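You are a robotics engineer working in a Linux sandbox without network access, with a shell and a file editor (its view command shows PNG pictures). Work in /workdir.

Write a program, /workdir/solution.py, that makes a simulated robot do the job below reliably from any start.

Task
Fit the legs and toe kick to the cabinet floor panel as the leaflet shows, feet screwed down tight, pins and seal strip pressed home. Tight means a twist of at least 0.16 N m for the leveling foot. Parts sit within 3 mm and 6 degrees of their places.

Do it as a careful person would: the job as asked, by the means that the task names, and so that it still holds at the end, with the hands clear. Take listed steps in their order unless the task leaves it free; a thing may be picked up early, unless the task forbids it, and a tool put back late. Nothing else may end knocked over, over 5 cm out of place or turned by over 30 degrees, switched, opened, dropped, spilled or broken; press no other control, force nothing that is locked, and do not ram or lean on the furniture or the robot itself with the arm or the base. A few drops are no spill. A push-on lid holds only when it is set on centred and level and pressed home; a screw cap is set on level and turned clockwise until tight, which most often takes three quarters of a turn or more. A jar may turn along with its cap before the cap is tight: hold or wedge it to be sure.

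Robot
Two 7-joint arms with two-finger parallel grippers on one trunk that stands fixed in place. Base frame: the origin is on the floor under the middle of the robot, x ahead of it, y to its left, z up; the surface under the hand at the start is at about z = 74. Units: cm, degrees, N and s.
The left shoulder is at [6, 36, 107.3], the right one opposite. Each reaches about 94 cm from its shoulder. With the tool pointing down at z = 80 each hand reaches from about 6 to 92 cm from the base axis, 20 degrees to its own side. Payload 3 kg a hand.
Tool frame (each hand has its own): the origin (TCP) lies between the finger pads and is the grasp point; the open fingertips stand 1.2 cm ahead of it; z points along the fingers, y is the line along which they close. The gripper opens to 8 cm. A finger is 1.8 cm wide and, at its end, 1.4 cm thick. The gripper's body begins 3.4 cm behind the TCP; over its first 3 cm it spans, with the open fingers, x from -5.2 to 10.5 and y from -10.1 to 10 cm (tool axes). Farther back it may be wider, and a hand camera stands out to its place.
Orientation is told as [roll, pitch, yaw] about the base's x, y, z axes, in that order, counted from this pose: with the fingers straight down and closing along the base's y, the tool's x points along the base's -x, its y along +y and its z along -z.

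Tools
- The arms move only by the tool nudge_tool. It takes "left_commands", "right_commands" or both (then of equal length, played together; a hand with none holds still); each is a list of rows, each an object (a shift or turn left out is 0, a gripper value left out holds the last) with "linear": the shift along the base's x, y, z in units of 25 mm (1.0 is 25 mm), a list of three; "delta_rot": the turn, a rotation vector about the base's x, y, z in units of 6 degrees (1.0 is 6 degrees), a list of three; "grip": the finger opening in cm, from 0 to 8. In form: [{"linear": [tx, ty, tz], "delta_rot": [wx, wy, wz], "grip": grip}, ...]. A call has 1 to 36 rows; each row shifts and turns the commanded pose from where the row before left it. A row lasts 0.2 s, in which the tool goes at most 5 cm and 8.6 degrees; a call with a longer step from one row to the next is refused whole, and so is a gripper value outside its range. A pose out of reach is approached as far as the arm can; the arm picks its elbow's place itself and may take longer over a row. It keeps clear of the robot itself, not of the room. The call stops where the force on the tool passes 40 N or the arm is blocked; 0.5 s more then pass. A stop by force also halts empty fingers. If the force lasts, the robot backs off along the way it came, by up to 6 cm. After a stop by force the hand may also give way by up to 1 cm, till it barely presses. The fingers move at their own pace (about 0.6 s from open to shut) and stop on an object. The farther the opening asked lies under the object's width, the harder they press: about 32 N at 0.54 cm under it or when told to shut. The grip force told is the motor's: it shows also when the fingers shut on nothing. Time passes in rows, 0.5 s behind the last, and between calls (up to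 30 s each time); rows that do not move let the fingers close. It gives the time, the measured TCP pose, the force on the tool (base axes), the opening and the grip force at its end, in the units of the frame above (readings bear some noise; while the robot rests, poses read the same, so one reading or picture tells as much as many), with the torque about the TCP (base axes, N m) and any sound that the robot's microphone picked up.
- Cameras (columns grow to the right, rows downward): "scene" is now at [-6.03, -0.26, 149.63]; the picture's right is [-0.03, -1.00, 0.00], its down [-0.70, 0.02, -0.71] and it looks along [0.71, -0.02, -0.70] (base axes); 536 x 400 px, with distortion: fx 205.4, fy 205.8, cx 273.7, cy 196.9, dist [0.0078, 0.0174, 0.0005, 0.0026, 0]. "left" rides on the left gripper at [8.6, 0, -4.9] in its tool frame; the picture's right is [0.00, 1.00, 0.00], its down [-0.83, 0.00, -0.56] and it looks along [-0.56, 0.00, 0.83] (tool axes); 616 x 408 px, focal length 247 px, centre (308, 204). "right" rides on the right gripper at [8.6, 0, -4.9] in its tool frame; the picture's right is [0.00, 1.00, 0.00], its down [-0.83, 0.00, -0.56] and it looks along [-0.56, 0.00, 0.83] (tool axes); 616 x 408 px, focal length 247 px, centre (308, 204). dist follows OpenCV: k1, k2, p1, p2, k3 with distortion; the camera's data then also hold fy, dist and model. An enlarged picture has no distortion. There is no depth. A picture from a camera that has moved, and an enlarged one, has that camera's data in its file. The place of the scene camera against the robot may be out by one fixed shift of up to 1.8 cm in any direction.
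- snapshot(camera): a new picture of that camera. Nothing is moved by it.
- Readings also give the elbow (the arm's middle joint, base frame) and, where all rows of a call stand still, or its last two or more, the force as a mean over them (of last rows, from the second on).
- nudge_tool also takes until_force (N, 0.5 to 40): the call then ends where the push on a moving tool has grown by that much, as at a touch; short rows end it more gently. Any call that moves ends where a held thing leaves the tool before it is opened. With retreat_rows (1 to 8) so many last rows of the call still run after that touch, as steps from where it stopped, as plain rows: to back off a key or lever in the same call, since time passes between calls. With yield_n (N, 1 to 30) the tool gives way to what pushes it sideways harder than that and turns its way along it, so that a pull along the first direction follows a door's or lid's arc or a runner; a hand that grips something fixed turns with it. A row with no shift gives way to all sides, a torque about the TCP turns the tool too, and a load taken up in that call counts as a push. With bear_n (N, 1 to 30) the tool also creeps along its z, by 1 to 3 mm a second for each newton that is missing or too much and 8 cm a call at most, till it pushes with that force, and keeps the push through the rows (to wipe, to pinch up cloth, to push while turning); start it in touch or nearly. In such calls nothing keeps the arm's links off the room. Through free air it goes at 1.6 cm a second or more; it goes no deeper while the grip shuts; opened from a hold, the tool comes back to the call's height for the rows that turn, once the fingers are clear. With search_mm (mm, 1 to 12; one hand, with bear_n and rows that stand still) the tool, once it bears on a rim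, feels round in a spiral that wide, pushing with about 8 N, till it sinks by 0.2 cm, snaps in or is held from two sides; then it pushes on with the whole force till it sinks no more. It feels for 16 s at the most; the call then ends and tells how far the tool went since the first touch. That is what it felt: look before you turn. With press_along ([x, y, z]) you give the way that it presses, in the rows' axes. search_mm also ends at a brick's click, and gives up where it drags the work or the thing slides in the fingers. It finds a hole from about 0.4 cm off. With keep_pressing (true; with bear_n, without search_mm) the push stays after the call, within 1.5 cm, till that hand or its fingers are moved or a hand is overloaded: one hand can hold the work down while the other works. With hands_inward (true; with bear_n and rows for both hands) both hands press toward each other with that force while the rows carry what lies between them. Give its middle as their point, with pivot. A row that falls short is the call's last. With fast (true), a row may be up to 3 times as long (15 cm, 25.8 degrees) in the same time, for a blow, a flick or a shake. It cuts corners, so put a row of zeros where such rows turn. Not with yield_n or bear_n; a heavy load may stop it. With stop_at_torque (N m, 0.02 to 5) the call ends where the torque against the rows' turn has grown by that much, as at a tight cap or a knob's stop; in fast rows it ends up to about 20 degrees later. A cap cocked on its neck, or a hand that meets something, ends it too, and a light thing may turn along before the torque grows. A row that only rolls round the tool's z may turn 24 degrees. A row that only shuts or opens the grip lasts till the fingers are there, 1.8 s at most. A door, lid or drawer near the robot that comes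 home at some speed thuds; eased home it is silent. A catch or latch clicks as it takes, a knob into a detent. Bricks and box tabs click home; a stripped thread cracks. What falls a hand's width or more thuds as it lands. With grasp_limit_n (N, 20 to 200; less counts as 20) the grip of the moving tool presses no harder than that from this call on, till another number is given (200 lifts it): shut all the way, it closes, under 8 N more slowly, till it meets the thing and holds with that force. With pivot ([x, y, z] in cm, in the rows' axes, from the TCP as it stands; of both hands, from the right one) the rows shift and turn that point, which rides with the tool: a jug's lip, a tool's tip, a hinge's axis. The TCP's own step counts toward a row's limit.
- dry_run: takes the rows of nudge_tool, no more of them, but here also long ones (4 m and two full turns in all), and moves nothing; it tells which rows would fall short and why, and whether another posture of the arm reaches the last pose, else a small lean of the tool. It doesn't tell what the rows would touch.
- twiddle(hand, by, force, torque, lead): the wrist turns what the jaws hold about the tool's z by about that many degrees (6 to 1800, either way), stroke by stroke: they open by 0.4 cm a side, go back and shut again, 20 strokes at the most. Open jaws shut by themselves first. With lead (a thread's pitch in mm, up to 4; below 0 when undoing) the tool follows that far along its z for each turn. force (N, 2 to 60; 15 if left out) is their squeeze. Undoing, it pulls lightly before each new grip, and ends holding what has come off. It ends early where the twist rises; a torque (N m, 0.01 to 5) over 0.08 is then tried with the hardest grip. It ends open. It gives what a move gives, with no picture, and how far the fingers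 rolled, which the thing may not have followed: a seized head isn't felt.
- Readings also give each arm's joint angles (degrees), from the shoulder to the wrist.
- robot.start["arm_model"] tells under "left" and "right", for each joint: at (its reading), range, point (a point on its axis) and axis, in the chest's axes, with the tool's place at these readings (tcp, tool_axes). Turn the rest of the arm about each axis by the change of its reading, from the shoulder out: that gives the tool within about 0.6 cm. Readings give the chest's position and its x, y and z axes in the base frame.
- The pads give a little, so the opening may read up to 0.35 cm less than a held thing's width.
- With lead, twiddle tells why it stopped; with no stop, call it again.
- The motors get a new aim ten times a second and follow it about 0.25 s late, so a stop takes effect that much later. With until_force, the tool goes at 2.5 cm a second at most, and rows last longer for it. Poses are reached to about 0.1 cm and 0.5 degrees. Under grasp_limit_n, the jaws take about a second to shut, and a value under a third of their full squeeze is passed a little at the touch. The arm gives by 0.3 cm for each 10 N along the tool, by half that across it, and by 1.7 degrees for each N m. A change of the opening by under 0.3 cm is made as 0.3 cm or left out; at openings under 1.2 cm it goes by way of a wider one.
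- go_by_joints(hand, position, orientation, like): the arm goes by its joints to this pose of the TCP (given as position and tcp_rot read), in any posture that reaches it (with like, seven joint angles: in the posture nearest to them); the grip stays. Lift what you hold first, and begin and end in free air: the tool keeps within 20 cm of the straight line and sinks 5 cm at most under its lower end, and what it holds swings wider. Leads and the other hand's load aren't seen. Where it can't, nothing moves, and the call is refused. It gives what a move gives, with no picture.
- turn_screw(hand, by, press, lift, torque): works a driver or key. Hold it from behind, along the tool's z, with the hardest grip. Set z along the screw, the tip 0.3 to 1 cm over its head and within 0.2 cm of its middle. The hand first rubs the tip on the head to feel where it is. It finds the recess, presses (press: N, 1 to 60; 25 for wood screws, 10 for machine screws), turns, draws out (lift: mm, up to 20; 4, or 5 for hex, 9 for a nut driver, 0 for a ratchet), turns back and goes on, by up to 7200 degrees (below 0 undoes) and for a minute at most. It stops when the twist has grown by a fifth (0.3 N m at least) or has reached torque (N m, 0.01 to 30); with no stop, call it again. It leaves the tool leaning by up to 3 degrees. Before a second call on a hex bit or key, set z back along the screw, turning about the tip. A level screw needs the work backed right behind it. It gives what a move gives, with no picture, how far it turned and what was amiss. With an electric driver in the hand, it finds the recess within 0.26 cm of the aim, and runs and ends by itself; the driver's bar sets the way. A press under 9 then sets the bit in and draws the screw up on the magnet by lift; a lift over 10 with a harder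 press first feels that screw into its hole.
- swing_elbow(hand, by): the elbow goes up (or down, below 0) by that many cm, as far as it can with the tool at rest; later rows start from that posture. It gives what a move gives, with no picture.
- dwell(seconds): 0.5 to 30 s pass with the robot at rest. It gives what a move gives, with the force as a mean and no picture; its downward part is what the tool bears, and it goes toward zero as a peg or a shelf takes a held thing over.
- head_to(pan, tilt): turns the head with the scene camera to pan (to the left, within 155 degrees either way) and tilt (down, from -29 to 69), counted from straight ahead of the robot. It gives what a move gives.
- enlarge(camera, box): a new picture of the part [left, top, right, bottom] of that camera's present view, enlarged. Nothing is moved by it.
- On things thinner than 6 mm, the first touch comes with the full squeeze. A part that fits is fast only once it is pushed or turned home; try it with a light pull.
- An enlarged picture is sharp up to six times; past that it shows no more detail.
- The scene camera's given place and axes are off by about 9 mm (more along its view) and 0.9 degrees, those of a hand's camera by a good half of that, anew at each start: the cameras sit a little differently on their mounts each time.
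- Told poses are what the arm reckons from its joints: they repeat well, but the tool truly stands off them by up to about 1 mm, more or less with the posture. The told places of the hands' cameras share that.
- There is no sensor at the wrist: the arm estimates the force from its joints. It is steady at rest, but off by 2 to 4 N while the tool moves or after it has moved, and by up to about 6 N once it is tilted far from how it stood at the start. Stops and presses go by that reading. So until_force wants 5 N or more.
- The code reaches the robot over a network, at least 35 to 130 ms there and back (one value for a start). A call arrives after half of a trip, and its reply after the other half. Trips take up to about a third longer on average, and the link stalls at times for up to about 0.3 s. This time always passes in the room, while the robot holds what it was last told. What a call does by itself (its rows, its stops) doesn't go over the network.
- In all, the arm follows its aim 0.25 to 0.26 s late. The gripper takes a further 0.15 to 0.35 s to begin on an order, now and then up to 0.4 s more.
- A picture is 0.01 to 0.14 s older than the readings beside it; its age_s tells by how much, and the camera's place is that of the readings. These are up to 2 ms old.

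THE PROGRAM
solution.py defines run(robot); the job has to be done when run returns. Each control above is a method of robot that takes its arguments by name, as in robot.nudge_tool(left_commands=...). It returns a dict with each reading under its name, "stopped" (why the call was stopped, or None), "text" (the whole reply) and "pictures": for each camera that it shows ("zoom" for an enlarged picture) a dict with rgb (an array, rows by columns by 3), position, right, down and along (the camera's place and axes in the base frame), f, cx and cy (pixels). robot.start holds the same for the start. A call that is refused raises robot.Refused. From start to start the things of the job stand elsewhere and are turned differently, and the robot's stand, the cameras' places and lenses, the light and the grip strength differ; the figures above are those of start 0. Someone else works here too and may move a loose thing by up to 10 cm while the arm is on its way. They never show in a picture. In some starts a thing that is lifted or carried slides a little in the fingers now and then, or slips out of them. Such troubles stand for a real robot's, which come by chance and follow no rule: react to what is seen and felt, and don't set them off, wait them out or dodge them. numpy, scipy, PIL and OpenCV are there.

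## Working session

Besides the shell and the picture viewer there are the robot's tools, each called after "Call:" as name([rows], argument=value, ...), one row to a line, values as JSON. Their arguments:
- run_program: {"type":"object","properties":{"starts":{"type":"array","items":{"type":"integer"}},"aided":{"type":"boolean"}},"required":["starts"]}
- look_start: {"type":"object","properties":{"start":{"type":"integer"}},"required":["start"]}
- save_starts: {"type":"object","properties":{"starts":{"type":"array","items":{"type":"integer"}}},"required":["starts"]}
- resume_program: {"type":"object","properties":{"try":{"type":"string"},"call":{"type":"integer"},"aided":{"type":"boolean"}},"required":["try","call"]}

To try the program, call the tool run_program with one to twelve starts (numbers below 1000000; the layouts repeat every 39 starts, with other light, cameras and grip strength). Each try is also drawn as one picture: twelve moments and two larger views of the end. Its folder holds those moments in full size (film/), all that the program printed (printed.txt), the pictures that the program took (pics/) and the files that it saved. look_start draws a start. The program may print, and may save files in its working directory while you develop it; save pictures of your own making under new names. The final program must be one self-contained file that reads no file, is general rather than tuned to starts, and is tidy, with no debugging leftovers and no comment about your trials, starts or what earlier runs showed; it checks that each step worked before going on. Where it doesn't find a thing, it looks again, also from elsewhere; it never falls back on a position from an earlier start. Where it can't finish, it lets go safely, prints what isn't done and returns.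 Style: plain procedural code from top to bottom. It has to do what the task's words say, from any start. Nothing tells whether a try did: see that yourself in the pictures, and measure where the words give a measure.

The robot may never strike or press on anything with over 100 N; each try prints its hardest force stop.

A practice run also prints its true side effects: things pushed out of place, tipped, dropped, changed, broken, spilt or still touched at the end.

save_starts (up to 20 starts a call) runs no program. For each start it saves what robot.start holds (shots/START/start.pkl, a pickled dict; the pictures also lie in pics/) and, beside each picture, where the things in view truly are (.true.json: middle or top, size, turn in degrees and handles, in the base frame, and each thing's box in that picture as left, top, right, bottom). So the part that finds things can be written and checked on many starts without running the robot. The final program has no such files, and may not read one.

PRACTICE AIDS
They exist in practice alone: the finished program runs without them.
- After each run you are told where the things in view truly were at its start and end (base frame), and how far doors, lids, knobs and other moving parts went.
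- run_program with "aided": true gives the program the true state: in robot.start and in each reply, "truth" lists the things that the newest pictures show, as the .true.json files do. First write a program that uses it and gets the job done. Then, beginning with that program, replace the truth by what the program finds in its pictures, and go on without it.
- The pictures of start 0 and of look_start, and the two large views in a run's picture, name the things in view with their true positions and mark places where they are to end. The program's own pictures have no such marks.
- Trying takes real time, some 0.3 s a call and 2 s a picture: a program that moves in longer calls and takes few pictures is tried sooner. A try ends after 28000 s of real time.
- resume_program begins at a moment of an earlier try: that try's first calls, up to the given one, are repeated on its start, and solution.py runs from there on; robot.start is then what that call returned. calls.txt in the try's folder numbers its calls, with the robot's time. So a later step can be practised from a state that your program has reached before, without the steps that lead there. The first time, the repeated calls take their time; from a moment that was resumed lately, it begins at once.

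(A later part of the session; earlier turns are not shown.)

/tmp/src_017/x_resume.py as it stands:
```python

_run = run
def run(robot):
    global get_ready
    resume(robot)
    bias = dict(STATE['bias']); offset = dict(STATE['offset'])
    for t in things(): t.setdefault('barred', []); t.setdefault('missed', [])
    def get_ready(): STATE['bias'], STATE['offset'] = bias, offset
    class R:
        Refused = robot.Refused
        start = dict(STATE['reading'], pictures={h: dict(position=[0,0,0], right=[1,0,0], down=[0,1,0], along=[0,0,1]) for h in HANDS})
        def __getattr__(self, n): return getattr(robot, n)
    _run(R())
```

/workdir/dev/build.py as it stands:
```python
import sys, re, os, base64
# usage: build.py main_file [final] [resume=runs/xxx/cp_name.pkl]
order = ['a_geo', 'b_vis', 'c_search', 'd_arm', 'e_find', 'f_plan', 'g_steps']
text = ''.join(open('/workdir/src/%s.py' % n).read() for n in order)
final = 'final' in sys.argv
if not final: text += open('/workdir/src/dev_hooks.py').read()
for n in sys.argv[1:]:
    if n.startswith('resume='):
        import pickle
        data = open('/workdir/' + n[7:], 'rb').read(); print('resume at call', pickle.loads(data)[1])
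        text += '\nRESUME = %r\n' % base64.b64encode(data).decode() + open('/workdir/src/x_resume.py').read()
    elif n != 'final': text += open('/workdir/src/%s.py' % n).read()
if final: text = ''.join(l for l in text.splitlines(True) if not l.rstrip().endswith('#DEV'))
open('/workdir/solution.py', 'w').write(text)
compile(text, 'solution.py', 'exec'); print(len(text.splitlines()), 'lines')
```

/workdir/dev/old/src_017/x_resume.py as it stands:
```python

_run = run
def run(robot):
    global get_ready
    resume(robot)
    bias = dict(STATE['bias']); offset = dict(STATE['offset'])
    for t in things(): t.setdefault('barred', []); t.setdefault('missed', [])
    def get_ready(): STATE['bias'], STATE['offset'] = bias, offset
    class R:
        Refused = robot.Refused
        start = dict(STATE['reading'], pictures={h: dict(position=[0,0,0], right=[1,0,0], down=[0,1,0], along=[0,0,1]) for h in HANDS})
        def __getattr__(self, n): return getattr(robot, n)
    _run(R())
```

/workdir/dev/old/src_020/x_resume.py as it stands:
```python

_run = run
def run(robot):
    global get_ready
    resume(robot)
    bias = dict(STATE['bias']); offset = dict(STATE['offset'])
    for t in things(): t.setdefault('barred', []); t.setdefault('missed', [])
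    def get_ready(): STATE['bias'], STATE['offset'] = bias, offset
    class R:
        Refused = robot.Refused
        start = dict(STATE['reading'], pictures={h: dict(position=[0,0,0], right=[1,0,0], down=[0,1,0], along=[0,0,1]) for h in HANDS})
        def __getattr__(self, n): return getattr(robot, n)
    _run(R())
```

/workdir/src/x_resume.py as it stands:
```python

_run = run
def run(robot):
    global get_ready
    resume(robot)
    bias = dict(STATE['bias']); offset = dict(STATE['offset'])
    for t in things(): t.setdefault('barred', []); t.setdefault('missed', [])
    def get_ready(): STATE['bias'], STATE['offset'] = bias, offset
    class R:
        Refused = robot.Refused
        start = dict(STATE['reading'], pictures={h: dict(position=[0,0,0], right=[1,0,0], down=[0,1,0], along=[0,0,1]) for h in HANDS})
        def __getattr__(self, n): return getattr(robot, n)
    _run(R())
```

Call:
run_program(starts=[4,17,10], aided=true)

```text
start 4: the program ran to its end; ended at 643 s after 188 calls; force stops 0; side effects: none; picture: runs/022_start4/film.png
truly, at the start (base frame, cm): cabinet floor panel middle [72.8, 0.5, 74.9], turned -89.0 degrees; leg socket middle [59.7, 37.5, 77.1], turned -96.0 degrees; cabinet leg middle [89.2, 29.4, 77.6], turned -98.0 degrees; leg socket middle [58.5, 26.0, 77.1], turned -96.0 degrees; cabinet leg middle [82.1, 33.1, 77.6], turned -65.0 degrees; leg socket middle [67.7, 36.6, 77.1], turned -96.0 degrees; cabinet leg middle [93.5, 23.4, 77.6], turned -50.0 degrees; leg socket middle [66.4, 25.1, 77.1], turned -96.0 degrees; cabinet leg middle [82.7, 26.1, 77.6], turned -88.0 degrees; toe kick clip middle [79.5, -34.3, 75.7], turned -115.0 degrees; toe kick clip middle [77.7, -43.2, 75.7],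 turned -87.0 degrees; toe kick board middle [68.8, -22.7, 78.7], turned 1.0 degrees; locking pin middle [74.9, 37.9, 76.3], turned -96.0 degrees; leveling foot middle [58.5, -35.7, 76.3], turned -85.0 degrees; locking pin middle [74.3, 32.5, 76.3], turned -96.0 degrees; leveling foot middle [59.2, -43.9, 76.3], turned -85.0 degrees
truly, at the end (base frame, cm): cabinet floor panel middle [72.8, 0.5, 74.9], turned -89.0 degrees; leg socket middle [59.7, 37.5, 77.1], turned -96.0 degrees; cabinet leg middle [89.2, 29.4, 77.6], turned -98.0 degrees; leg socket middle [58.5, 26.0, 77.1], turned -96.0 degrees; cabinet leg middle [82.1, 33.1, 77.6], turned -65.0 degrees; leg socket middle [67.7, 36.6, 77.1], turned -96.0 degrees; cabinet leg middle [93.5, 23.4, 77.6], turned -50.0 degrees; leg socket middle [66.4, 25.1, 77.1], turned -96.0 degrees; cabinet leg middle [82.7, 26.1, 77.6], turned -88.0 degrees; toe kick clip middle [79.5, -34.3, 75.7], turned -115.0 degrees; toe kick clip middle [77.7, -43.2, 75.7], turned -87.0 degrees; toe kick board middle [73.4, 0.5, 79.9], turned 91.0 degrees; leveling foot middle [58.5, -35.7, 76.3], turned -85.0 degrees; leveling foot middle [59.2, -43.9, 76.3], turned -85.0 degrees; leveling foot middle [66.9, -35.0, 76.3], turned -85.0 degrees; leveling foot middle [67.7, -43.1, 76.3], turned -85.0 degrees
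0 1 [ 72.88 -27.67  74.01] yaw -90.6 lean 1.2
1 4 [ 72.88 -27.88  74.33] yaw 89.0 lean 1.5
2 0 [ 70.96 -27.67  74.01] yaw 89.5 lean 1.4

start 17: the program ran to its end; ended at 561 s after 179 calls; force stops 0; side effects: none; picture: runs/022_start17/film.png
truly, at the start (base frame, cm): cabinet floor panel middle [72.7, -0.4, 74.9], turned -99.0 degrees; leg socket middle [57.9, 36.6, 77.1], turned -87.0 degrees; cabinet leg middle [95.8, 37.5, 77.6], turned -76.0 degrees; leg socket middle [58.6, 25.1, 77.1], turned -87.0 degrees; cabinet leg middle [85.0, 36.8, 77.6], turned -72.0 degrees; leg socket middle [65.9, 37.1, 77.1], turned -87.0 degrees; cabinet leg middle [89.6, 23.9, 77.6], turned -118.0 degrees; leg socket middle [66.5, 25.6, 77.1], turned -87.0 degrees; cabinet leg middle [81.0, 26.3, 77.6], turned -121.0 degrees; toe kick clip middle [81.9, -34.6, 75.7], turned -99.0 degrees; toe kick clip middle [88.8, -42.6, 75.7], turned -83.0 degrees; toe kick board middle [70.0, -22.6, 78.7], turned 2.0 degrees; locking pin middle [72.8, 39.6, 76.3], turned -87.0 degrees; leveling foot middle [58.1, -34.9, 76.3], turned -89.0 degrees; locking pin middle [73.1, 34.1, 76.3], turned -87.0 degrees; leveling foot middle [58.2, -43.1, 76.3], turned -89.0 degrees
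truly, at the end (base frame, cm): cabinet floor panel middle [72.7, -0.4, 74.9], turned -99.0 degrees; leg socket middle [57.9, 36.6, 77.1], turned -87.0 degrees; cabinet leg middle [95.8, 37.5, 77.6], turned -76.0 degrees; leg socket middle [58.6, 25.1, 77.1], turned -87.0 degrees; cabinet leg middle [85.0, 36.8, 77.6], turned -72.0 degrees; leg socket middle [65.9, 37.1, 77.1], turned -87.0 degrees; cabinet leg middle [89.6, 23.9, 77.6], turned -118.0 degrees; leg socket middle [66.5, 25.6, 77.1], turned -87.0 degrees; cabinet leg middle [81.0, 26.3, 77.6], turned -121.0 degrees; toe kick clip middle [81.8, -35.0, 75.7], turned -100.0 degrees; toe kick clip middle [88.8, -42.6, 75.7], turned -83.0 degrees; toe kick board middle [73.3, -0.4, 79.9], turned 80.0 degrees; leveling foot middle [58.1, -34.9, 76.3], turned -89.0 degrees; leveling foot middle [58.2, -43.1, 76.3], turned -89.0 degrees; leveling foot middle [66.6, -34.7, 76.3], turned -89.0 degrees; leveling foot middle [66.7, -42.9, 76.3], turned -89.0 degrees
0 1 [ 78.44 -45.17  74.06] yaw 29.7 lean 0.6
1 1 [ 72.82 -27.6   74.07] yaw 89.4 lean 1.0
2 0 [ 69.89 -27.1   74.04] yaw 85.4 lean 1.6

start 10: the program ran to its end; ended at 698 s after 204 calls; force stops 0; side effects: leg seal on the floor; picture: runs/022_start10/film.png
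truly, at the start (base frame, cm): cabinet floor panel middle [73.7, -0.7, 74.9], turned -84.0 degrees; leg socket middle [59.6, 38.6, 77.1], turned -84.0 degrees; cabinet leg middle [83.7, 42.9, 77.6], turned -106.0 degrees; leg socket middle [60.8, 27.2, 77.1], turned -84.0 degrees; cabinet leg middle [94.8, 28.9, 77.6], turned -126.0 degrees; leg socket middle [67.6, 39.4, 77.1], turned -84.0 degrees; cabinet leg middle [83.5, 31.5, 77.6], turned -78.0 degrees; leg socket middle [68.8, 28.0, 77.1], turned -84.0 degrees; cabinet leg middle [84.9, 22.2, 77.6], turned -91.0 degrees; toe kick clip middle [82.9, -34.9, 75.7], turned -78.0 degrees; toe kick clip middle [90.8, -35.8, 75.7], turned -74.0 degrees; toe kick board middle [72.7, -22.1, 78.7], turned 0.0 degrees; locking pin middle [74.4, 42.3, 76.3], turned -84.0 degrees; leveling foot middle [61.4, -34.4, 76.3], turned -88.0 degrees; locking pin middle [74.9, 36.8, 76.3], turned -84.0 degrees; leveling foot middle [61.8, -42.6, 76.3], turned -88.0 degrees
truly, at the end (base frame, cm): cabinet floor panel middle [73.7, -0.7, 74.9], turned -84.0 degrees; leg socket middle [59.6, 38.6, 77.1], turned -84.0 degrees; cabinet leg middle [83.7, 42.9, 77.6], turned -106.0 degrees; leg socket middle [60.8, 27.2, 77.1], turned -84.0 degrees; cabinet leg middle [94.8, 28.9, 77.6], turned -126.0 degrees; leg socket middle [67.6, 39.4, 77.1], turned -84.0 degrees; cabinet leg middle [83.5, 31.5, 77.6], turned -78.0 degrees; leg socket middle [68.8, 28.0, 77.1], turned -84.0 degrees; cabinet leg middle [84.9, 22.2, 77.6], turned -91.0 degrees; toe kick clip middle [82.9, -34.9, 75.7], turned -80.0 degrees; toe kick clip middle [90.8, -35.8, 75.7], turned -74.0 degrees; toe kick board middle [74.1, -0.5, 79.9], turned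 96.0 degrees; leveling foot middle [61.5, -34.5, 76.3], turned -88.0 degrees; leveling foot middle [61.8, -42.6, 76.3], turned -88.0 degrees; leveling foot middle [69.9, -34.1, 76.3], turned -88.0 degrees; leveling foot middle [70.3, -42.3, 76.3], turned -88.0 degrees
0 4 [ 73.32 -28.7   73.97] yaw 90.7 lean 1.7
1 1 [ 73.07 -28.29  73.98] yaw 90.3 lean 1.5
2 0 [ 72.14 -16.82  73.91] yaw 89.8 lean 0.8
```

```bash
cd /workdir; grep -E 'TROUBLE|DROPPED|found again|held|choose|unwind|shove' runs/022_start4/log.txt runs/022_start10/log.txt | cut -c10-220 | head -150
```

```text
start4/log.txt:[46 103] choose board right cost 0.169 [ 68.9 -22.4  82.    0.9   0.   -0.    0. ] [73.1  0.5 83.2 90.9  0.  -0.   0. ] open 3.0 at [0.  0.  7.4]
start4/log.txt:[57 144] choose seal right cost 0.484 [ 72.8 -27.8  76.   -0.3   0.   -0.    0. ] [ 72.8 -27.8  76.   -0.3   0.   -0.    0. ] open 3.5 at [0.   0.   1.95]
start4/log.txt:[66 160] DROPPED 70
start4/log.txt:[73 174] found again seal [ 71.17 -28.67  74.01] yaw 92.2 lean 1.4 0.771 ('toe kick clip', [79.5, -34.3, 75.7], -115.0, 0, [74.0, 77.4])
start4/log.txt:[73 174] choose seal right cost 0.41 [ 62.2 -29.   75.5   2.2  -1.4   0.1   0. ] [ 81.8 -27.9  75.5 179.7  -0.   -0.    0. ] open 3.5 at [0.   9.   1.45]
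start4/log.txt:[90 244] found again seal [ 72.88 -27.67  74.01] yaw -90.6 lean 1.2 0.751 ('toe kick clip', [79.5, -34.3, 75.7], -115.0, 0, [74.0, 77.4])
start4/log.txt:[90 244] choose seal right cost 1.741 [ 69.9 -27.6  76.  179.4  -1.2   0.3   0. ] [ 69.9 -27.6  76.  179.4  -1.2   0.3   0. ] open 3.5 at [ 0.   -3.    1.95]
start4/log.txt:[100 299] DROPPED 65.967
start4/log.txt:[107 313] found again seal [ 68.64 -25.08  76.62] yaw 102.3 lean 175.1 0.666 ('toe kick clip', [79.5, -34.3, 75.7], -115.0, 0, [74.0, 77.4])
start4/log.txt:[107 313] choose seal right cost 1.668 [ 59.9 -27.   76.1  12.4   0.   -4.9   0. ] [ 81.8 -27.9  75.5 179.7   0.    0.   -0. ] open 3.5 at [ 0.   -9.   -0.25]
start4/log.txt:[113 353] TROUBLE the seal did not come to lie between the fingers
start4/log.txt:[120 365] found again seal [ 68.57 -25.05  76.68] yaw 102.4 lean 175.0 0.596 ('toe kick clip', [79.5, -34.3, 75.7], -115.0, 0, [74.0, 77.4])
start4/log.txt:[120 365] choose seal right cost 1.821 [ 59.8 -27.   76.2 192.5   0.3  -5.    0. ] [ 81.8 -27.9  75.5  -0.3   0.    0.   -0. ] open 3.5 at [ 0.   -9.   -0.25]
start4/log.txt:[126 408] TROUBLE the seal did not come to lie between the fingers
start4/log.txt:[133 423] found again seal [ 68.46 -25.08  76.69] yaw 102.7 lean 174.4 0.513 ('toe kick clip', [79.5, -34.3, 75.7], -115.0, 0, [74.0, 77.4])
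start4/log.txt:[133 423] choose seal right cost 1.85 [ 59.7 -27.   76.2  12.6   3.5  -4.3   0. ] [ 81.8 -27.9  75.5 179.7   0.    0.   -0. ] open 3.5 at [ 0.   -9.   -0.25]
start4/log.txt:[142 472] held seal by [ 0.141  0.293 -0.047] [1.1 0.1 0.5] score 0.804
start4/log.txt:[150 492] held seal by [ 0.071 -0.13   0.18 ] [-0.3  0.5 -0. ] score 0.732
start4/log.txt:[154 500] unwind left [-136.   -50.2  136.7   57.8   37.5  116.9  -80.8]
start4/log.txt:[161 520] unwind right [-148.5  -68.7  137.2   64.1   45.3   63.  -191.4]
start4/log.txt:[162 522] TROUBLE it found no way there; nothing moved
start4/log.txt:[162 522] unwind right [-146.2  -56.7  130.4   62.3   40.8   77.  -189.5]
start4/log.txt:[170 540] found again seal [ 72.88 -27.88  74.33] yaw 89.0 lean 1.5 0.746 ('toe kick clip', [79.5, -34.3, 75.7], -115.0, 0, [74.0, 77.4])
start4/log.txt:[170 540] choose seal right cost 1.045 [ 72.9 -27.8  76.  179.   -1.4  -0.6   0. ] [ 72.9 -27.8  76.  179.   -1.4  -0.6   0. ] open 3.5 at [0.  0.  1.7]
start4/log.txt:[179 594] DROPPED 89.807
start4/log.txt:[186 609] found again seal [ 70.96 -27.67  74.01] yaw 89.5 lean 1.4 0.79 ('leveling foot', [66.9, -35.0, 76.3], -85.0, 0, [74.6, 78.0])
start10/log.txt:[46 100] choose board right cost 0.184 [ 72.9 -21.8  82.   -0.1   0.   -0.    0. ] [73.9 -0.8 83.2 95.9  0.  -0.   0. ] open 3.0 at [0.  0.  7.4]
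start10/log.txt:[57 140] choose seal right cost 1.291 [ 76.  -28.2  76.    0.6   0.   -0.    0. ] [ 76.  -28.2  76.    0.6   0.   -0.    0. ] open 3.5 at [ 0.   -3.    1.95]
start10/log.txt:[66 156] DROPPED 70
start10/log.txt:[73 169] found again seal [ 67.79 -25.6   75.46] yaw 91.6 lean 169.9 0.681 ('leveling foot', [61.4, -34.4, 76.3], -88.0, 0, [74.6, 78.0])
start10/log.txt:[73 169] shove seal right [ 54.3 -17.7  75.4  -0.    0.   -0.    0. ] [ 3.464 -2.     0.   ]
start10/log.txt:[83 220] found again seal [ 67.8  -25.62  75.45] yaw 91.6 lean 169.9 0.652 ('leveling foot', [61.4, -34.4, 76.3], -88.0, 0, [74.6, 78.0])
start10/log.txt:[83 220] shove seal right [ 54.1 -17.6  75.4  45.    0.   -0.    0. ] [ 3.464 -2.     0.   ]
start10/log.txt:[93 271] found again seal [ 67.83 -25.6   75.5 ] yaw 91.6 lean 169.2 0.661 ('leveling foot', [61.4, -34.4, 76.3], -88.0, 0, [74.6, 78.0])
start10/log.txt:[93 271] shove seal right [ 54.1 -17.6  75.4  90.    0.   -0.    0. ] [ 3.464 -2.     0.   ]
start10/log.txt:[103 326] found again seal [ 67.8  -25.6   75.53] yaw 91.6 lean 169.7 0.647 ('leveling foot', [61.4, -34.4, 76.3], -88.0, 0, [74.6, 78.0])
start10/log.txt:[103 326] choose seal right cost 4.699 [ 55.3 -26.   75.9   1.1  10.4  -5.1   0. ] [ 60.4 -28.4  75.7   0.6   0.1  -5.    0. ] open 2.9 at [  0.   -12.54  -0.46]
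start10/log.txt:[113 377] held seal by [ 0.002 -0.096 -0.1  ] [-0.4 -0.4  0.1] score 0.745
start10/log.txt:[121 396] held seal by [ 0.054 -0.085  0.267] [ 0.3 -0.2 -0.5] score 0.772
start10/log.txt:[137 435] found again seal [ 73.32 -28.7   73.97] yaw 90.7 lean 1.7 0.801 ('floor seal strip', [73.2, -28.6, 74.6], -179.0, 0, [74.0, 75.3])
start10/log.txt:[137 435] choose seal right cost 1.704 [ 76.3 -28.6  75.7 180.7  -1.7  -0.    0. ] [ 76.3 -28.6  75.7 180.7  -1.7  -0.    0. ] open 3.5 at [ 0.  -3.   1.7]
start10/log.txt:[147 489] DROPPED 69.553
start10/log.txt:[154 502] found again seal [ 73.09 -30.24  75.27] yaw 90.5 lean 178.2 0.674 ('floor seal strip', [72.9, -30.2, 74.6], 1.0, 180, [74.0, 75.3])
start10/log.txt:[154 502] choose seal right cost 2.798 [ 85.  -30.1  75.5   0.6  -1.8  -5.    0. ] [ 84.9 -28.1  75.4   0.6   0.1  -5.    0. ] open 2.9 at [ 0.   11.93 -0.25]
start10/log.txt:[163 552] held seal by [-0.072 -0.225 -0.065] [-0.7 -0.6 -0.1] score 0.862
start10/log.txt:[171 572] held seal by [-0.028  0.114  0.1  ] [-0.7  0.3  0.5] score 0.815
start10/log.txt:[187 607] found again seal [ 73.07 -28.29  73.98] yaw 90.3 lean 1.5 0.796 ('floor seal strip', [72.9, -28.2, 74.6], -180.0, 0, [74.0, 75.3])
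start10/log.txt:[187 607] choose seal right cost 2.472 [ 76.1 -28.2  75.4   0.3  -1.5  -0.1   0. ] [ 76.1 -28.2  75.4   0.3  -1.5  -0.1   0. ] open 3.5 at [ 0.   -3.    1.45]
start10/log.txt:[196 651] DROPPED 89.521
start10/log.txt:[203 664] found again seal [ 72.14 -16.82  73.91] yaw 89.8 lean 0.8 0.502 ('cabinet floor panel', [73.7, -0.7, 74.9], -84.0, 0, [74.0, 75.8])
```

View /workdir/runs/022_start10/film.png

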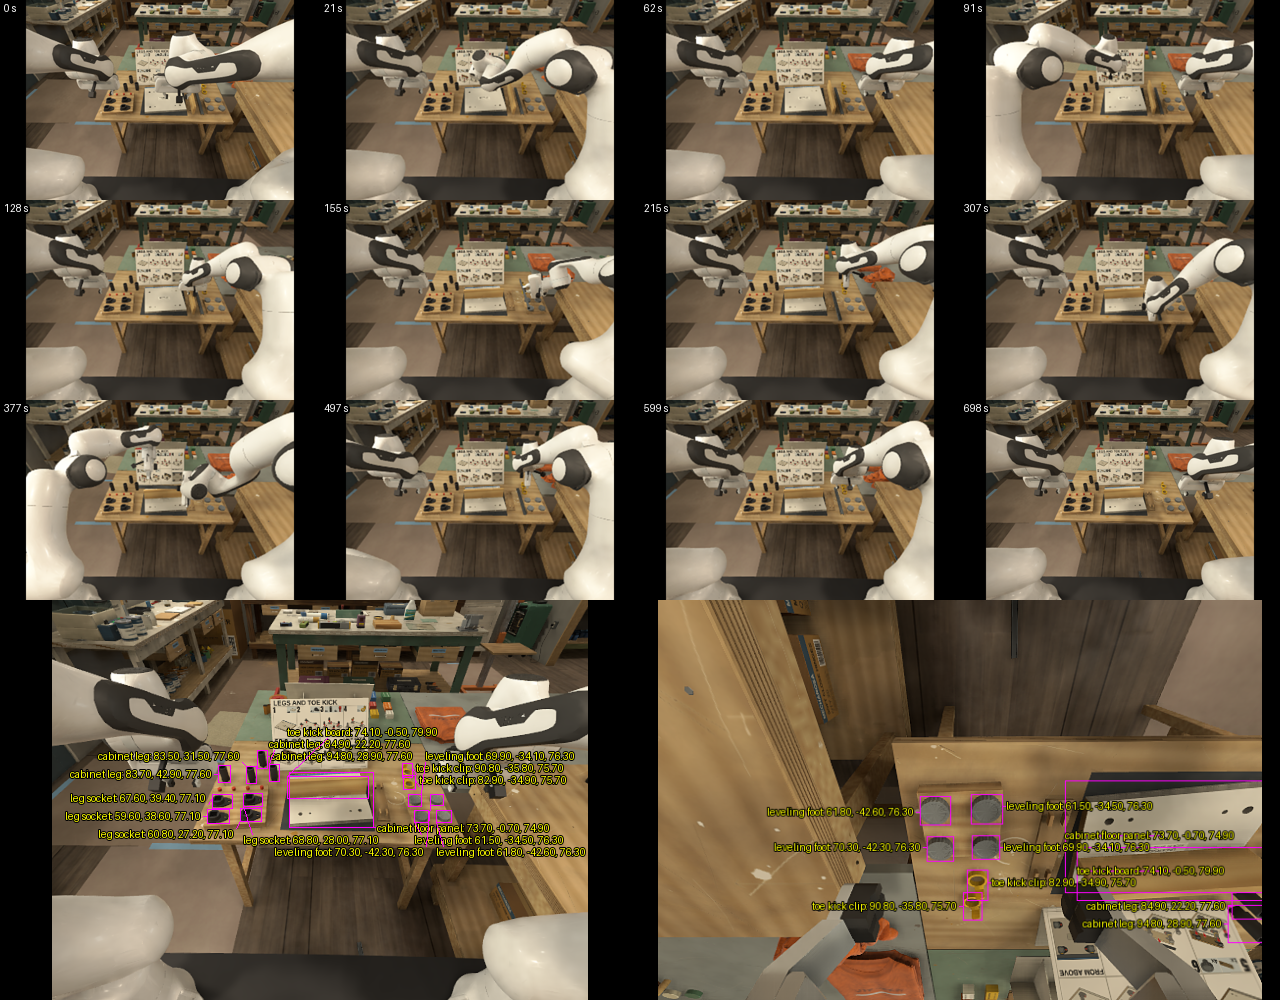

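```bash
cd /workdir; python3 dev/build.py h_main
```

```text
1904 lines
```

Call:
run_program(starts=[20,21,22,23,24,25,26,120,125,130])

```text
start 20: the program ran to its end; ended at 1225 s after 412 calls; force stops 0; side effects: none; picture: runs/023_start20/film.png
truly, at the start (base frame, cm): cabinet floor panel middle [71.8, -0.2, 74.9], turned -100.0 degrees; leg socket middle [60.9, 36.5, 77.1], turned -90.0 degrees; cabinet leg middle [94.2, 35.8, 77.6], turned -124.0 degrees; leg socket middle [60.9, 25.0, 77.1], turned -90.0 degrees; cabinet leg middle [82.9, 38.9, 77.6], turned -93.0 degrees; leg socket middle [68.9, 36.6, 77.1], turned -90.0 degrees; cabinet leg middle [84.2, 27.9, 77.6], turned -88.0 degrees; leg socket middle [68.9, 25.1, 77.1], turned -90.0 degrees; cabinet leg middle [85.8, 21.1, 77.6], turned -78.0 degrees; toe kick clip middle [79.3, -33.3, 75.7], turned -110.0 degrees; toe kick clip middle [88.8, -39.4, 75.7], turned -58.0 degrees; toe kick board middle [72.7, -22.1, 78.7], turned 0.0 degrees; locking pin middle [75.9, 38.7, 76.3], turned -90.0 degrees; leveling foot middle [62.0, -35.6, 76.3], turned -85.0 degrees; locking pin middle [75.9, 33.2, 76.3], turned -90.0 degrees; leveling foot middle [62.7, -43.8, 76.3], turned -85.0 degrees
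truly, at the end (base frame, cm): cabinet floor panel middle [62.4, 0.0, 74.9], turned -89.0 degrees; leg socket middle [53.0, -10.1, 76.3], turned 89.0 degrees; cabinet leg middle [52.7, 11.1, 79.9], turned -92.0 degrees; leg socket middle [52.7, 10.0, 76.3], turned -90.0 degrees; cabinet leg middle [53.0, -11.3, 79.9], turned 177.0 degrees; leg socket middle [70.0, -9.9, 76.3], turned 90.0 degrees; cabinet leg middle [69.7, 11.3, 79.9], turned -92.0 degrees; leg socket middle [69.7, 10.2, 76.3], turned -90.0 degrees; cabinet leg middle [70.0, -11.0, 79.9], turned -91.0 degrees; toe kick clip middle [70.4, 11.4, 79.7], turned -89.0 degrees; toe kick clip middle [70.6, -11.0, 79.7], turned -89.0 degrees; toe kick board middle [73.7, 0.3, 79.9], turned -89.0 degrees; locking pin middle [70.0, -7.4, 76.0], turned -131.0 degrees; leveling foot middle [69.7, 11.3, 83.2], turned -105.0 degrees; locking pin middle [69.7, 7.8, 76.0], turned -179.0 degrees; leveling foot middle [70.0, -11.0, 83.2], turned 120.0 degrees
the clip is not where it was
Done.

start 21: the program ran to its end; ended at 1283 s after 423 calls; force stops 0; side effects: none; picture: runs/023_start21/film.png
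truly, at the start (base frame, cm): cabinet floor panel middle [71.0, -1.6, 74.9], turned -91.0 degrees; leg socket middle [58.6, 36.1, 77.1], turned -91.0 degrees; cabinet leg middle [89.9, 41.0, 77.6], turned -81.0 degrees; leg socket middle [58.4, 24.6, 77.1], turned -91.0 degrees; cabinet leg middle [84.0, 33.8, 77.6], turned -94.0 degrees; leg socket middle [66.6, 36.0, 77.1], turned -91.0 degrees; cabinet leg middle [88.9, 26.8, 77.6], turned -113.0 degrees; leg socket middle [66.4, 24.5, 77.1], turned -91.0 degrees; cabinet leg middle [90.1, 20.4, 77.6], turned -61.0 degrees; toe kick clip middle [78.2, -34.6, 75.7], turned -83.0 degrees; toe kick clip middle [90.7, -40.6, 75.7], turned -127.0 degrees; toe kick board middle [73.5, -22.4, 78.7], turned -3.0 degrees; leveling foot middle [59.7, -35.1, 76.3], turned -93.0 degrees; locking pin middle [73.5, 32.5, 76.3], turned -91.0 degrees; leveling foot middle [59.3, -43.3, 76.3], turned -93.0 degrees; locking pin middle [73.4, 27.0, 76.3], turned -91.0 degrees
truly, at the end (base frame, cm): cabinet floor panel middle [62.2, 0.2, 74.9], turned -88.0 degrees; leg socket middle [53.0, -10.1, 76.3], turned 90.0 degrees; cabinet leg middle [52.4, 11.1, 79.9], turned -92.0 degrees; leg socket middle [52.4, 10.0, 76.3], turned -90.0 degrees; cabinet leg middle [70.0, -10.7, 79.9], turned -91.0 degrees; leg socket middle [70.0, -9.6, 76.3], turned 90.0 degrees; cabinet leg middle [53.0, -11.3, 79.9], turned -180.0 degrees; leg socket middle [69.4, 10.5, 76.3], turned -90.0 degrees; cabinet leg middle [69.4, 11.7, 79.9], turned -90.0 degrees; toe kick clip middle [70.0, 11.7, 79.7], turned -88.0 degrees; toe kick clip middle [70.8, -10.7, 79.7], turned -88.0 degrees; toe kick board middle [73.6, 0.6, 79.9], turned -88.0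 degrees; locking pin middle [70.0, -7.1, 76.0], turned -131.0 degrees; leveling foot middle [69.4, 11.7, 83.2], turned -170.0 degrees; locking pin middle [69.5, 8.1, 76.0], turned -120.0 degrees; leveling foot middle [70.0, -10.7, 83.2], turned 113.0 degrees
the pin slipped out of the fingers
Done.

start 22: the program ran to its end; ended at 1242 s after 418 calls; force stops 0; side effects: none; picture: runs/023_start22/film.png
truly, at the start (base frame, cm): cabinet floor panel middle [72.9, 0.0, 74.9], turned -88.0 degrees; leg socket middle [57.8, 39.6, 77.1], turned -92.0 degrees; cabinet leg middle [83.0, 40.4, 77.6], turned -82.0 degrees; leg socket middle [57.4, 28.1, 77.1], turned -92.0 degrees; cabinet leg middle [92.3, 26.5, 77.6], turned -81.0 degrees; leg socket middle [65.8, 39.3, 77.1], turned -92.0 degrees; cabinet leg middle [83.6, 27.5, 77.6], turned -122.0 degrees; leg socket middle [65.4, 27.8, 77.1], turned -92.0 degrees; cabinet leg middle [83.7, 19.1, 77.6], turned -85.0 degrees; toe kick clip middle [82.8, -34.6, 75.7], turned -81.0 degrees; toe kick clip middle [85.7, -42.1, 75.7], turned -94.0 degrees; toe kick board middle [70.7, -21.9, 78.7], turned -2.0 degrees; locking pin middle [72.9, 41.2, 76.3], turned -92.0 degrees; leveling foot middle [62.0, -34.1, 76.3], turned -99.0 degrees; locking pin middle [72.7, 35.7, 76.3], turned -92.0 degrees; leveling foot middle [60.7, -42.3, 76.3], turned -99.0 degrees
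truly, at the end (base frame, cm): cabinet floor panel middle [62.5, -0.2, 74.9], turned -89.0 degrees; leg socket middle [53.1, -10.3, 76.3], turned 89.0 degrees; cabinet leg middle [53.1, -11.5, 79.9], turned -92.0 degrees; leg socket middle [52.8, 9.8, 76.3], turned -91.0 degrees; cabinet leg middle [52.8, 10.9, 79.9], turned -93.0 degrees; leg socket middle [70.1, -10.1, 76.3], turned 90.0 degrees; cabinet leg middle [69.9, 11.1, 79.9], turned -180.0 degrees; leg socket middle [69.8, 10.0, 76.3], turned -90.0 degrees; cabinet leg middle [70.0, -11.2, 79.9], turned -90.0 degrees; toe kick clip middle [70.6, 11.2, 79.7], turned -89.0 degrees; toe kick clip middle [70.8, -11.2, 79.7], turned -89.0 degrees; toe kick board middle [73.9, 0.1, 79.9], turned -90.0 degrees; locking pin middle [70.1, -7.7, 76.0], turned -137.0 degrees; leveling foot middle [69.9, 11.1, 83.2], turned -118.0 degrees; locking pin middle [69.9, 7.5, 76.0], turned -152.0 degrees; leveling foot middle [70.0, -11.2, 83.2], turned -132.0 degrees
Done.

start 23: the program ran to its end; ended at 1526 s after 510 calls; force stops 0; side effects: none; picture: runs/023_start23/film.png
truly, at the start (base frame, cm): cabinet floor panel middle [72.6, -0.3, 74.9], turned -96.0 degrees; leg socket middle [61.3, 39.4, 77.1], turned -85.0 degrees; cabinet leg middle [93.9, 34.8, 77.6], turned -110.0 degrees; leg socket middle [62.3, 27.9, 77.1], turned -85.0 degrees; cabinet leg middle [88.3, 36.5, 77.6], turned -90.0 degrees; leg socket middle [69.2, 40.1, 77.1], turned -85.0 degrees; cabinet leg middle [89.8, 21.6, 77.6], turned -59.0 degrees; leg socket middle [70.3, 28.7, 77.1], turned -85.0 degrees; cabinet leg middle [84.1, 21.2, 77.6], turned -94.0 degrees; toe kick clip middle [75.8, -34.6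, 75.7], turned -88.0 degrees; toe kick clip middle [92.0, -42.4, 75.7], turned -60.0 degrees; toe kick board middle [71.9, -22.2, 78.7], turned -2.0 degrees; locking pin middle [76.0, 42.9, 76.3], turned -85.0 degrees; leveling foot middle [58.3, -35.3, 76.3], turned -86.0 degrees; locking pin middle [76.5, 37.4, 76.3], turned -85.0 degrees; leveling foot middle [58.9, -43.5, 76.3], turned -86.0 degrees
truly, at the end (base frame, cm): cabinet floor panel middle [62.3, -0.1, 74.9], turned -90.0 degrees; leg socket middle [52.9, -10.3, 76.3], turned 89.0 degrees; cabinet leg middle [52.8, 11.0, 79.9], turned -92.0 degrees; leg socket middle [52.8, 9.9, 76.3], turned -91.0 degrees; cabinet leg middle [52.9, -11.4, 79.9], turned 88.0 degrees; leg socket middle [69.9, -10.1, 76.3], turned 89.0 degrees; cabinet leg middle [69.8, 11.1, 79.9], turned -93.0 degrees; leg socket middle [69.8, 10.0, 76.3], turned -91.0 degrees; cabinet leg middle [69.8, -11.2, 79.9], turned -91.0 degrees; toe kick clip middle [70.4, 11.1, 79.7], turned -90.0 degrees; toe kick clip middle [70.5, -11.2, 79.7], turned -90.0 degrees; toe kick board middle [73.6, -0.1, 79.9], turned -90.0 degrees; locking pin middle [69.9, -7.7, 76.0], turned -129.0 degrees; leveling foot middle [69.8, 11.1, 83.2], turned -85.0 degrees; locking pin middle [69.8, 7.5, 76.0], turned -114.0 degrees; leveling foot middle [69.8, -11.2, 83.2], turned 128.0 degrees
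the leg slipped out of the fingers
the leg did not go into its place
the seal is not where it was
Done.

start 24: the program ran to its end; ended at 1239 s after 424 calls; force stops 0; side effects: none; picture: runs/023_start24/film.png
truly, at the start (base frame, cm): cabinet floor panel middle [71.6, -0.1, 74.9], turned -92.0 degrees; leg socket middle [60.4, 38.5, 77.1], turned -96.0 degrees; cabinet leg middle [84.5, 39.0, 77.6], turned -76.0 degrees; leg socket middle [59.2, 27.1, 77.1], turned -96.0 degrees; cabinet leg middle [89.7, 29.7, 77.6], turned -91.0 degrees; leg socket middle [68.4, 37.7, 77.1], turned -96.0 degrees; cabinet leg middle [89.5, 24.0, 77.6], turned -84.0 degrees; leg socket middle [67.2, 26.2, 77.1], turned -96.0 degrees; cabinet leg middle [82.4, 26.8, 77.6], turned -79.0 degrees; toe kick clip middle [83.0, -34.4, 75.7], turned -112.0 degrees; toe kick clip middle [84.5, -44.0, 75.7], turned -94.0 degrees; toe kick board middle [74.0, -22.1, 78.7], turned 4.0 degrees; locking pin middle [75.5, 39.1, 76.3], turned -96.0 degrees; leveling foot middle [58.4, -35.1, 76.3], turned -82.0 degrees; locking pin middle [75.0, 33.6, 76.3], turned -96.0 degrees; leveling foot middle [59.6, -43.2, 76.3], turned -82.0 degrees
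truly, at the end (base frame, cm): cabinet floor panel middle [62.2, 0.2, 74.9], turned -89.0 degrees; leg socket middle [52.8, -9.9, 76.3], turned 89.0 degrees; cabinet leg middle [69.6, 11.5, 79.9], turned -91.0 degrees; leg socket middle [52.6, 10.1, 76.3], turned -91.0 degrees; cabinet leg middle [52.7, 11.3, 79.9], turned -93.0 degrees; leg socket middle [69.8, -9.8, 76.3], turned 89.0 degrees; cabinet leg middle [52.8, -11.1, 79.9], turned -92.0 degrees; leg socket middle [69.6, 10.3, 76.3], turned -90.0 degrees; cabinet leg middle [69.8, -10.9, 79.9], turned -91.0 degrees; toe kick clip middle [70.3, 11.5, 79.7], turned -90.0 degrees; toe kick clip middle [70.4, -10.9, 79.7], turned -90.0 degrees; toe kick board middle [73.6, 0.3, 79.9], turned -90.0 degrees; locking pin middle [69.8, -7.3, 76.0], turned -138.0 degrees; leveling foot middle [69.6, 11.5, 83.2], turned -95.0 degrees; locking pin middle [69.7, 7.9, 76.0], turned -153.0 degrees; leveling foot middle [69.8, -10.9, 83.2], turned 127.0 degrees
Done.

start 25: the program ran to its end; ended at 1229 s after 407 calls; force stops 0; side effects: none; picture: runs/023_start25/film.png
truly, at the start (base frame, cm): cabinet floor panel middle [68.4, 0.7, 74.9], turned -92.0 degrees; leg socket middle [62.0, 36.6, 77.1], turned -87.0 degrees; cabinet leg middle [90.8, 30.2, 77.6], turned -98.0 degrees; leg socket middle [62.7, 25.2, 77.1], turned -87.0 degrees; cabinet leg middle [93.2, 22.7, 77.6], turned -94.0 degrees; leg socket middle [70.0, 37.1, 77.1], turned -87.0 degrees; cabinet leg middle [85.6, 26.5, 77.6], turned -94.0 degrees; leg socket middle [70.7, 25.6, 77.1], turned -87.0 degrees; cabinet leg middle [86.5, 20.1, 77.6], turned -112.0 degrees; toe kick clip middle [82.6, -31.7,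 75.7], turned -91.0 degrees; toe kick clip middle [82.5, -41.7, 75.7], turned -84.0 degrees; toe kick board middle [73.8, -20.1, 78.7], turned -1.0 degrees; locking pin middle [76.9, 39.7, 76.3], turned -87.0 degrees; leveling foot middle [61.8, -34.7, 76.3], turned -97.0 degrees; locking pin middle [77.2, 34.2, 76.3], turned -87.0 degrees; leveling foot middle [60.7, -42.8, 76.3], turned -97.0 degrees
truly, at the end (base frame, cm): cabinet floor panel middle [62.3, 0.0, 74.9], turned -90.0 degrees; leg socket middle [52.8, -10.1, 76.3], turned 89.0 degrees; cabinet leg middle [52.8, -11.2, 79.9], turned 177.0 degrees; leg socket middle [52.8, 10.0, 76.3], turned -91.0 degrees; cabinet leg middle [52.8, 11.2, 79.9], turned -93.0 degrees; leg socket middle [69.8, -10.0, 76.3], turned 89.0 degrees; cabinet leg middle [69.7, 11.3, 79.9], turned -90.0 degrees; leg socket middle [69.7, 10.1, 76.3], turned -90.0 degrees; cabinet leg middle [69.8, -11.2, 79.9], turned 177.0 degrees; toe kick clip middle [70.4, 11.3, 79.7], turned -90.0 degrees; toe kick clip middle [70.5, -11.1, 79.7], turned -90.0 degrees; toe kick board middle [73.6, 0.0, 79.9], turned -90.0 degrees; locking pin middle [69.8, -7.6, 76.0], turned -115.0 degrees; leveling foot middle [69.7, 11.3, 83.2], turned -151.0 degrees; locking pin middle [69.8, 7.6, 76.0], turned -115.0 degrees; leveling foot middle [69.8, -11.2, 83.2], turned 109.0 degrees
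Done.

start 26: the program ran to its end; ended at 990 s after 375 calls; force stops 0; side effects: none; picture: runs/023_start26/film.png
truly, at the start (base frame, cm): cabinet floor panel middle [73.8, 1.4, 74.9], turned -93.0 degrees; leg socket middle [62.4, 37.4, 77.1], turned -96.0 degrees; cabinet leg middle [89.8, 27.3, 77.6], turned -80.0 degrees; leg socket middle [61.3, 25.9, 77.1], turned -96.0 degrees; cabinet leg middle [85.0, 34.9, 77.6], turned -69.0 degrees; leg socket middle [70.3, 36.6, 77.1], turned -96.0 degrees; cabinet leg middle [84.1, 26.2, 77.6], turned -91.0 degrees; leg socket middle [69.2, 25.2, 77.1], turned -96.0 degrees; cabinet leg middle [85.3, 20.9, 77.6], turned -109.0 degrees; toe kick clip middle [92.0, -27.5, 75.7], turned -108.0 degrees; toe kick clip middle [84.3, -44.6, 75.7], turned -86.0 degrees; toe kick board middle [71.6, -21.1, 78.7], turned 5.0 degrees; locking pin middle [77.5, 38.1, 76.3], turned -96.0 degrees; leveling foot middle [61.8, -35.2, 76.3], turned -95.0 degrees; locking pin middle [77.0, 32.6, 76.3], turned -96.0 degrees; leveling foot middle [61.0, -43.4, 76.3], turned -95.0 degrees
truly, at the end (base frame, cm): cabinet floor panel middle [62.3, 0.1, 74.9], turned -89.0 degrees; leg socket middle [53.0, -10.1, 76.3], turned 92.0 degrees; cabinet leg middle [52.7, 11.1, 79.9], turned -89.0 degrees; leg socket middle [52.7, 10.0, 76.3], turned -89.0 degrees; cabinet leg middle [53.0, -11.3, 79.9], turned -89.0 degrees; leg socket middle [70.0, -9.9, 76.3], turned 90.0 degrees; cabinet leg middle [69.6, 11.4, 79.9], turned -89.0 degrees; leg socket middle [69.6, 10.2, 76.3], turned -89.0 degrees; cabinet leg middle [69.9, -11.0, 79.9], turned 180.0 degrees; toe kick clip middle [94.7, -24.0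, 75.7], turned -138.0 degrees; toe kick clip middle [70.3, 11.3, 79.7], turned -88.0 degrees; toe kick board middle [71.6, -21.1, 78.7], turned 5.0 degrees; locking pin middle [69.9, -7.4, 76.0], turned -128.0 degrees; leveling foot middle [61.8, -35.2, 76.3], turned -95.0 degrees; locking pin middle [69.7, 7.8, 76.0], turned -160.0 degrees; leveling foot middle [61.0, -43.4, 76.3], turned -95.0 degrees
the clip is not where it was
Not done: far right clip, far left foot, far right foot, near left foot, near right foot, board, seal.

start 120: the program ran to its end; ended at 1240 s after 411 calls; force stops 0; side effects: none; picture: runs/023_start120/film.png
truly, at the start (base frame, cm): cabinet floor panel middle [71.2, -0.7, 74.9], turned -90.0 degrees; leg socket middle [57.9, 34.7, 77.1], turned -78.0 degrees; cabinet leg middle [89.1, 33.0, 77.6], turned -81.0 degrees; leg socket middle [60.4, 23.5, 77.1], turned -78.0 degrees; cabinet leg middle [82.5, 35.1, 77.6], turned -77.0 degrees; leg socket middle [65.7, 36.4, 77.1], turned -78.0 degrees; cabinet leg middle [82.4, 27.0, 77.6], turned -94.0 degrees; leg socket middle [68.2, 25.2, 77.1], turned -78.0 degrees; cabinet leg middle [83.9, 21.6, 77.6], turned -96.0 degrees; toe kick clip middle [86.8, -36.3, 75.7], turned -109.0 degrees; toe kick clip middle [78.7, -38.7, 75.7], turned -112.0 degrees; toe kick board middle [70.6, -22.7, 78.7], turned 1.0 degrees; locking pin middle [72.1, 40.0, 76.3], turned -78.0 degrees; leveling foot middle [59.3, -35.0, 76.3], turned -90.0 degrees; locking pin middle [73.3, 34.7, 76.3], turned -78.0 degrees; leveling foot middle [59.3, -43.2, 76.3], turned -90.0 degrees
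truly, at the end (base frame, cm): cabinet floor panel middle [62.2, 0.0, 74.9], turned -89.0 degrees; leg socket middle [52.9, -10.3, 76.3], turned 90.0 degrees; cabinet leg middle [52.5, 11.0, 79.9], turned -92.0 degrees; leg socket middle [52.5, 9.8, 76.3], turned -90.0 degrees; cabinet leg middle [52.9, -11.4, 79.9], turned -92.0 degrees; leg socket middle [69.9, -9.9, 76.3], turned 90.0 degrees; cabinet leg middle [69.4, 11.4, 79.9], turned -90.0 degrees; leg socket middle [69.4, 10.2, 76.3], turned -89.0 degrees; cabinet leg middle [69.9, -11.0, 79.9], turned -92.0 degrees; toe kick clip middle [70.5, -11.0, 79.7], turned -89.0 degrees; toe kick clip middle [70.1, 11.4, 79.7], turned -89.0 degrees; toe kick board middle [73.5, 0.3, 79.9], turned -89.0 degrees; locking pin middle [69.9, -7.4, 76.0], turned -123.0 degrees; leveling foot middle [69.4, 11.4, 83.2], turned -105.0 degrees; locking pin middle [69.5, 7.8, 76.0], turned -123.0 degrees; leveling foot middle [69.9, -11.0, 83.2], turned 123.0 degrees
Done.

start 125: the program ran to its end; ended at 1201 s after 408 calls; force stops 0; side effects: none; picture: runs/023_start125/film.png
truly, at the start (base frame, cm): cabinet floor panel middle [69.6, 1.6, 74.9], turned -94.0 degrees; leg socket middle [57.8, 37.9, 77.1], turned -88.0 degrees; cabinet leg middle [91.0, 38.0, 77.6], turned -88.0 degrees; leg socket middle [58.3, 26.4, 77.1], turned -88.0 degrees; cabinet leg middle [79.8, 34.5, 77.6], turned -60.0 degrees; leg socket middle [65.8, 38.3, 77.1], turned -88.0 degrees; cabinet leg middle [80.2, 28.1, 77.6], turned -98.0 degrees; leg socket middle [66.2, 26.8, 77.1], turned -88.0 degrees; cabinet leg middle [80.4, 21.6, 77.6], turned -79.0 degrees; toe kick clip middle [87.7, -33.6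, 75.7], turned -74.0 degrees; toe kick clip middle [75.2, -34.7, 75.7], turned -89.0 degrees; toe kick board middle [72.1, -20.9, 78.7], turned 3.0 degrees; locking pin middle [72.7, 40.7, 76.3], turned -88.0 degrees; leveling foot middle [57.0, -35.9, 76.3], turned -87.0 degrees; locking pin middle [72.9, 35.2, 76.3], turned -88.0 degrees; leveling foot middle [57.4, -44.1, 76.3], turned -87.0 degrees
truly, at the end (base frame, cm): cabinet floor panel middle [62.6, 0.1, 74.9], turned -89.0 degrees; leg socket middle [53.2, -10.1, 76.3], turned 89.0 degrees; cabinet leg middle [53.0, 11.2, 79.9], turned -93.0 degrees; leg socket middle [53.0, 10.0, 76.3], turned -91.0 degrees; cabinet leg middle [53.2, -11.2, 79.9], turned -93.0 degrees; leg socket middle [70.2, -9.9, 76.3], turned 89.0 degrees; cabinet leg middle [70.0, 11.3, 79.9], turned -92.0 degrees; leg socket middle [70.0, 10.2, 76.3], turned -91.0 degrees; cabinet leg middle [70.1, -11.0, 79.9], turned -92.0 degrees; toe kick clip middle [70.8, -11.0, 79.7], turned -90.0 degrees; toe kick clip middle [70.7, 11.3, 79.7], turned -90.0 degrees; toe kick board middle [73.9, 0.2, 79.9], turned -90.0 degrees; locking pin middle [70.2, -7.5, 76.0], turned -114.0 degrees; leveling foot middle [70.0, 11.3, 83.2], turned -111.0 degrees; locking pin middle [70.0, 7.7, 76.0], turned -147.0 degrees; leveling foot middle [70.1, -11.0, 83.2], turned 119.0 degrees
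Done.

start 130: the program ran to its end; ended at 1964 s after 763 calls; force stops 0; side effects: none; picture: runs/023_start130/film.png
truly, at the start (base frame, cm): cabinet floor panel middle [69.2, 0.6, 74.9], turned -91.0 degrees; leg socket middle [57.2, 37.2, 77.1], turned -86.0 degrees; cabinet leg middle [88.8, 41.6, 77.6], turned -62.0 degrees; leg socket middle [57.9, 25.7, 77.1], turned -86.0 degrees; cabinet leg middle [87.3, 34.5, 77.6], turned -97.0 degrees; leg socket middle [65.2, 37.7, 77.1], turned -86.0 degrees; cabinet leg middle [80.4, 30.1, 77.6], turned -70.0 degrees; leg socket middle [65.9, 26.2, 77.1], turned -86.0 degrees; cabinet leg middle [82.8, 21.5, 77.6], turned -97.0 degrees; toe kick clip middle [87.5, -34.1, 75.7], turned -92.0 degrees; toe kick clip middle [78.2, -39.6, 75.7], turned -93.0 degrees; toe kick board middle [70.1, -21.1, 78.7], turned 1.0 degrees; locking pin middle [72.0, 40.3, 76.3], turned -86.0 degrees; leveling foot middle [58.7, -33.7, 76.3], turned -93.0 degrees; locking pin middle [72.4, 34.8, 76.3], turned -86.0 degrees; leveling foot middle [58.3, -41.9, 76.3], turned -93.0 degrees
truly, at the end (base frame, cm): cabinet floor panel middle [62.7, -0.5, 74.9], turned -89.0 degrees; leg socket middle [52.8, -10.8, 76.3], turned 113.0 degrees; cabinet leg middle [53.1, 10.6, 79.9], turned -93.0 degrees; leg socket middle [53.1, 9.5, 76.3], turned -91.0 degrees; cabinet leg middle [53.3, -11.9, 79.9], turned 111.0 degrees; leg socket middle [70.3, -10.5, 76.3], turned 90.0 degrees; cabinet leg middle [70.1, 10.8, 79.9], turned -92.0 degrees; leg socket middle [70.1, 9.6, 76.3], turned -91.0 degrees; cabinet leg middle [70.3, -11.6, 79.9], turned -91.0 degrees; toe kick clip middle [71.0, -11.6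, 79.7], turned -89.0 degrees; toe kick clip middle [70.8, 10.8, 79.7], turned -89.0 degrees; toe kick board middle [74.2, -0.3, 79.9], turned -89.0 degrees; locking pin middle [70.3, -8.0, 76.1], turned -132.0 degrees; leveling foot middle [70.1, 10.8, 83.2], turned -115.0 degrees; locking pin middle [70.1, 7.2, 76.0], turned -116.0 degrees; leveling foot middle [70.3, -11.6, 83.2], turned 121.0 degrees
the pin did not go into its place
the pin did not go into its place
the leg did not go into its place
the leg slipped out of the fingers
the leg did not go into its place
the clip slipped out of the fingers
the clip is not where it was
Done.
```

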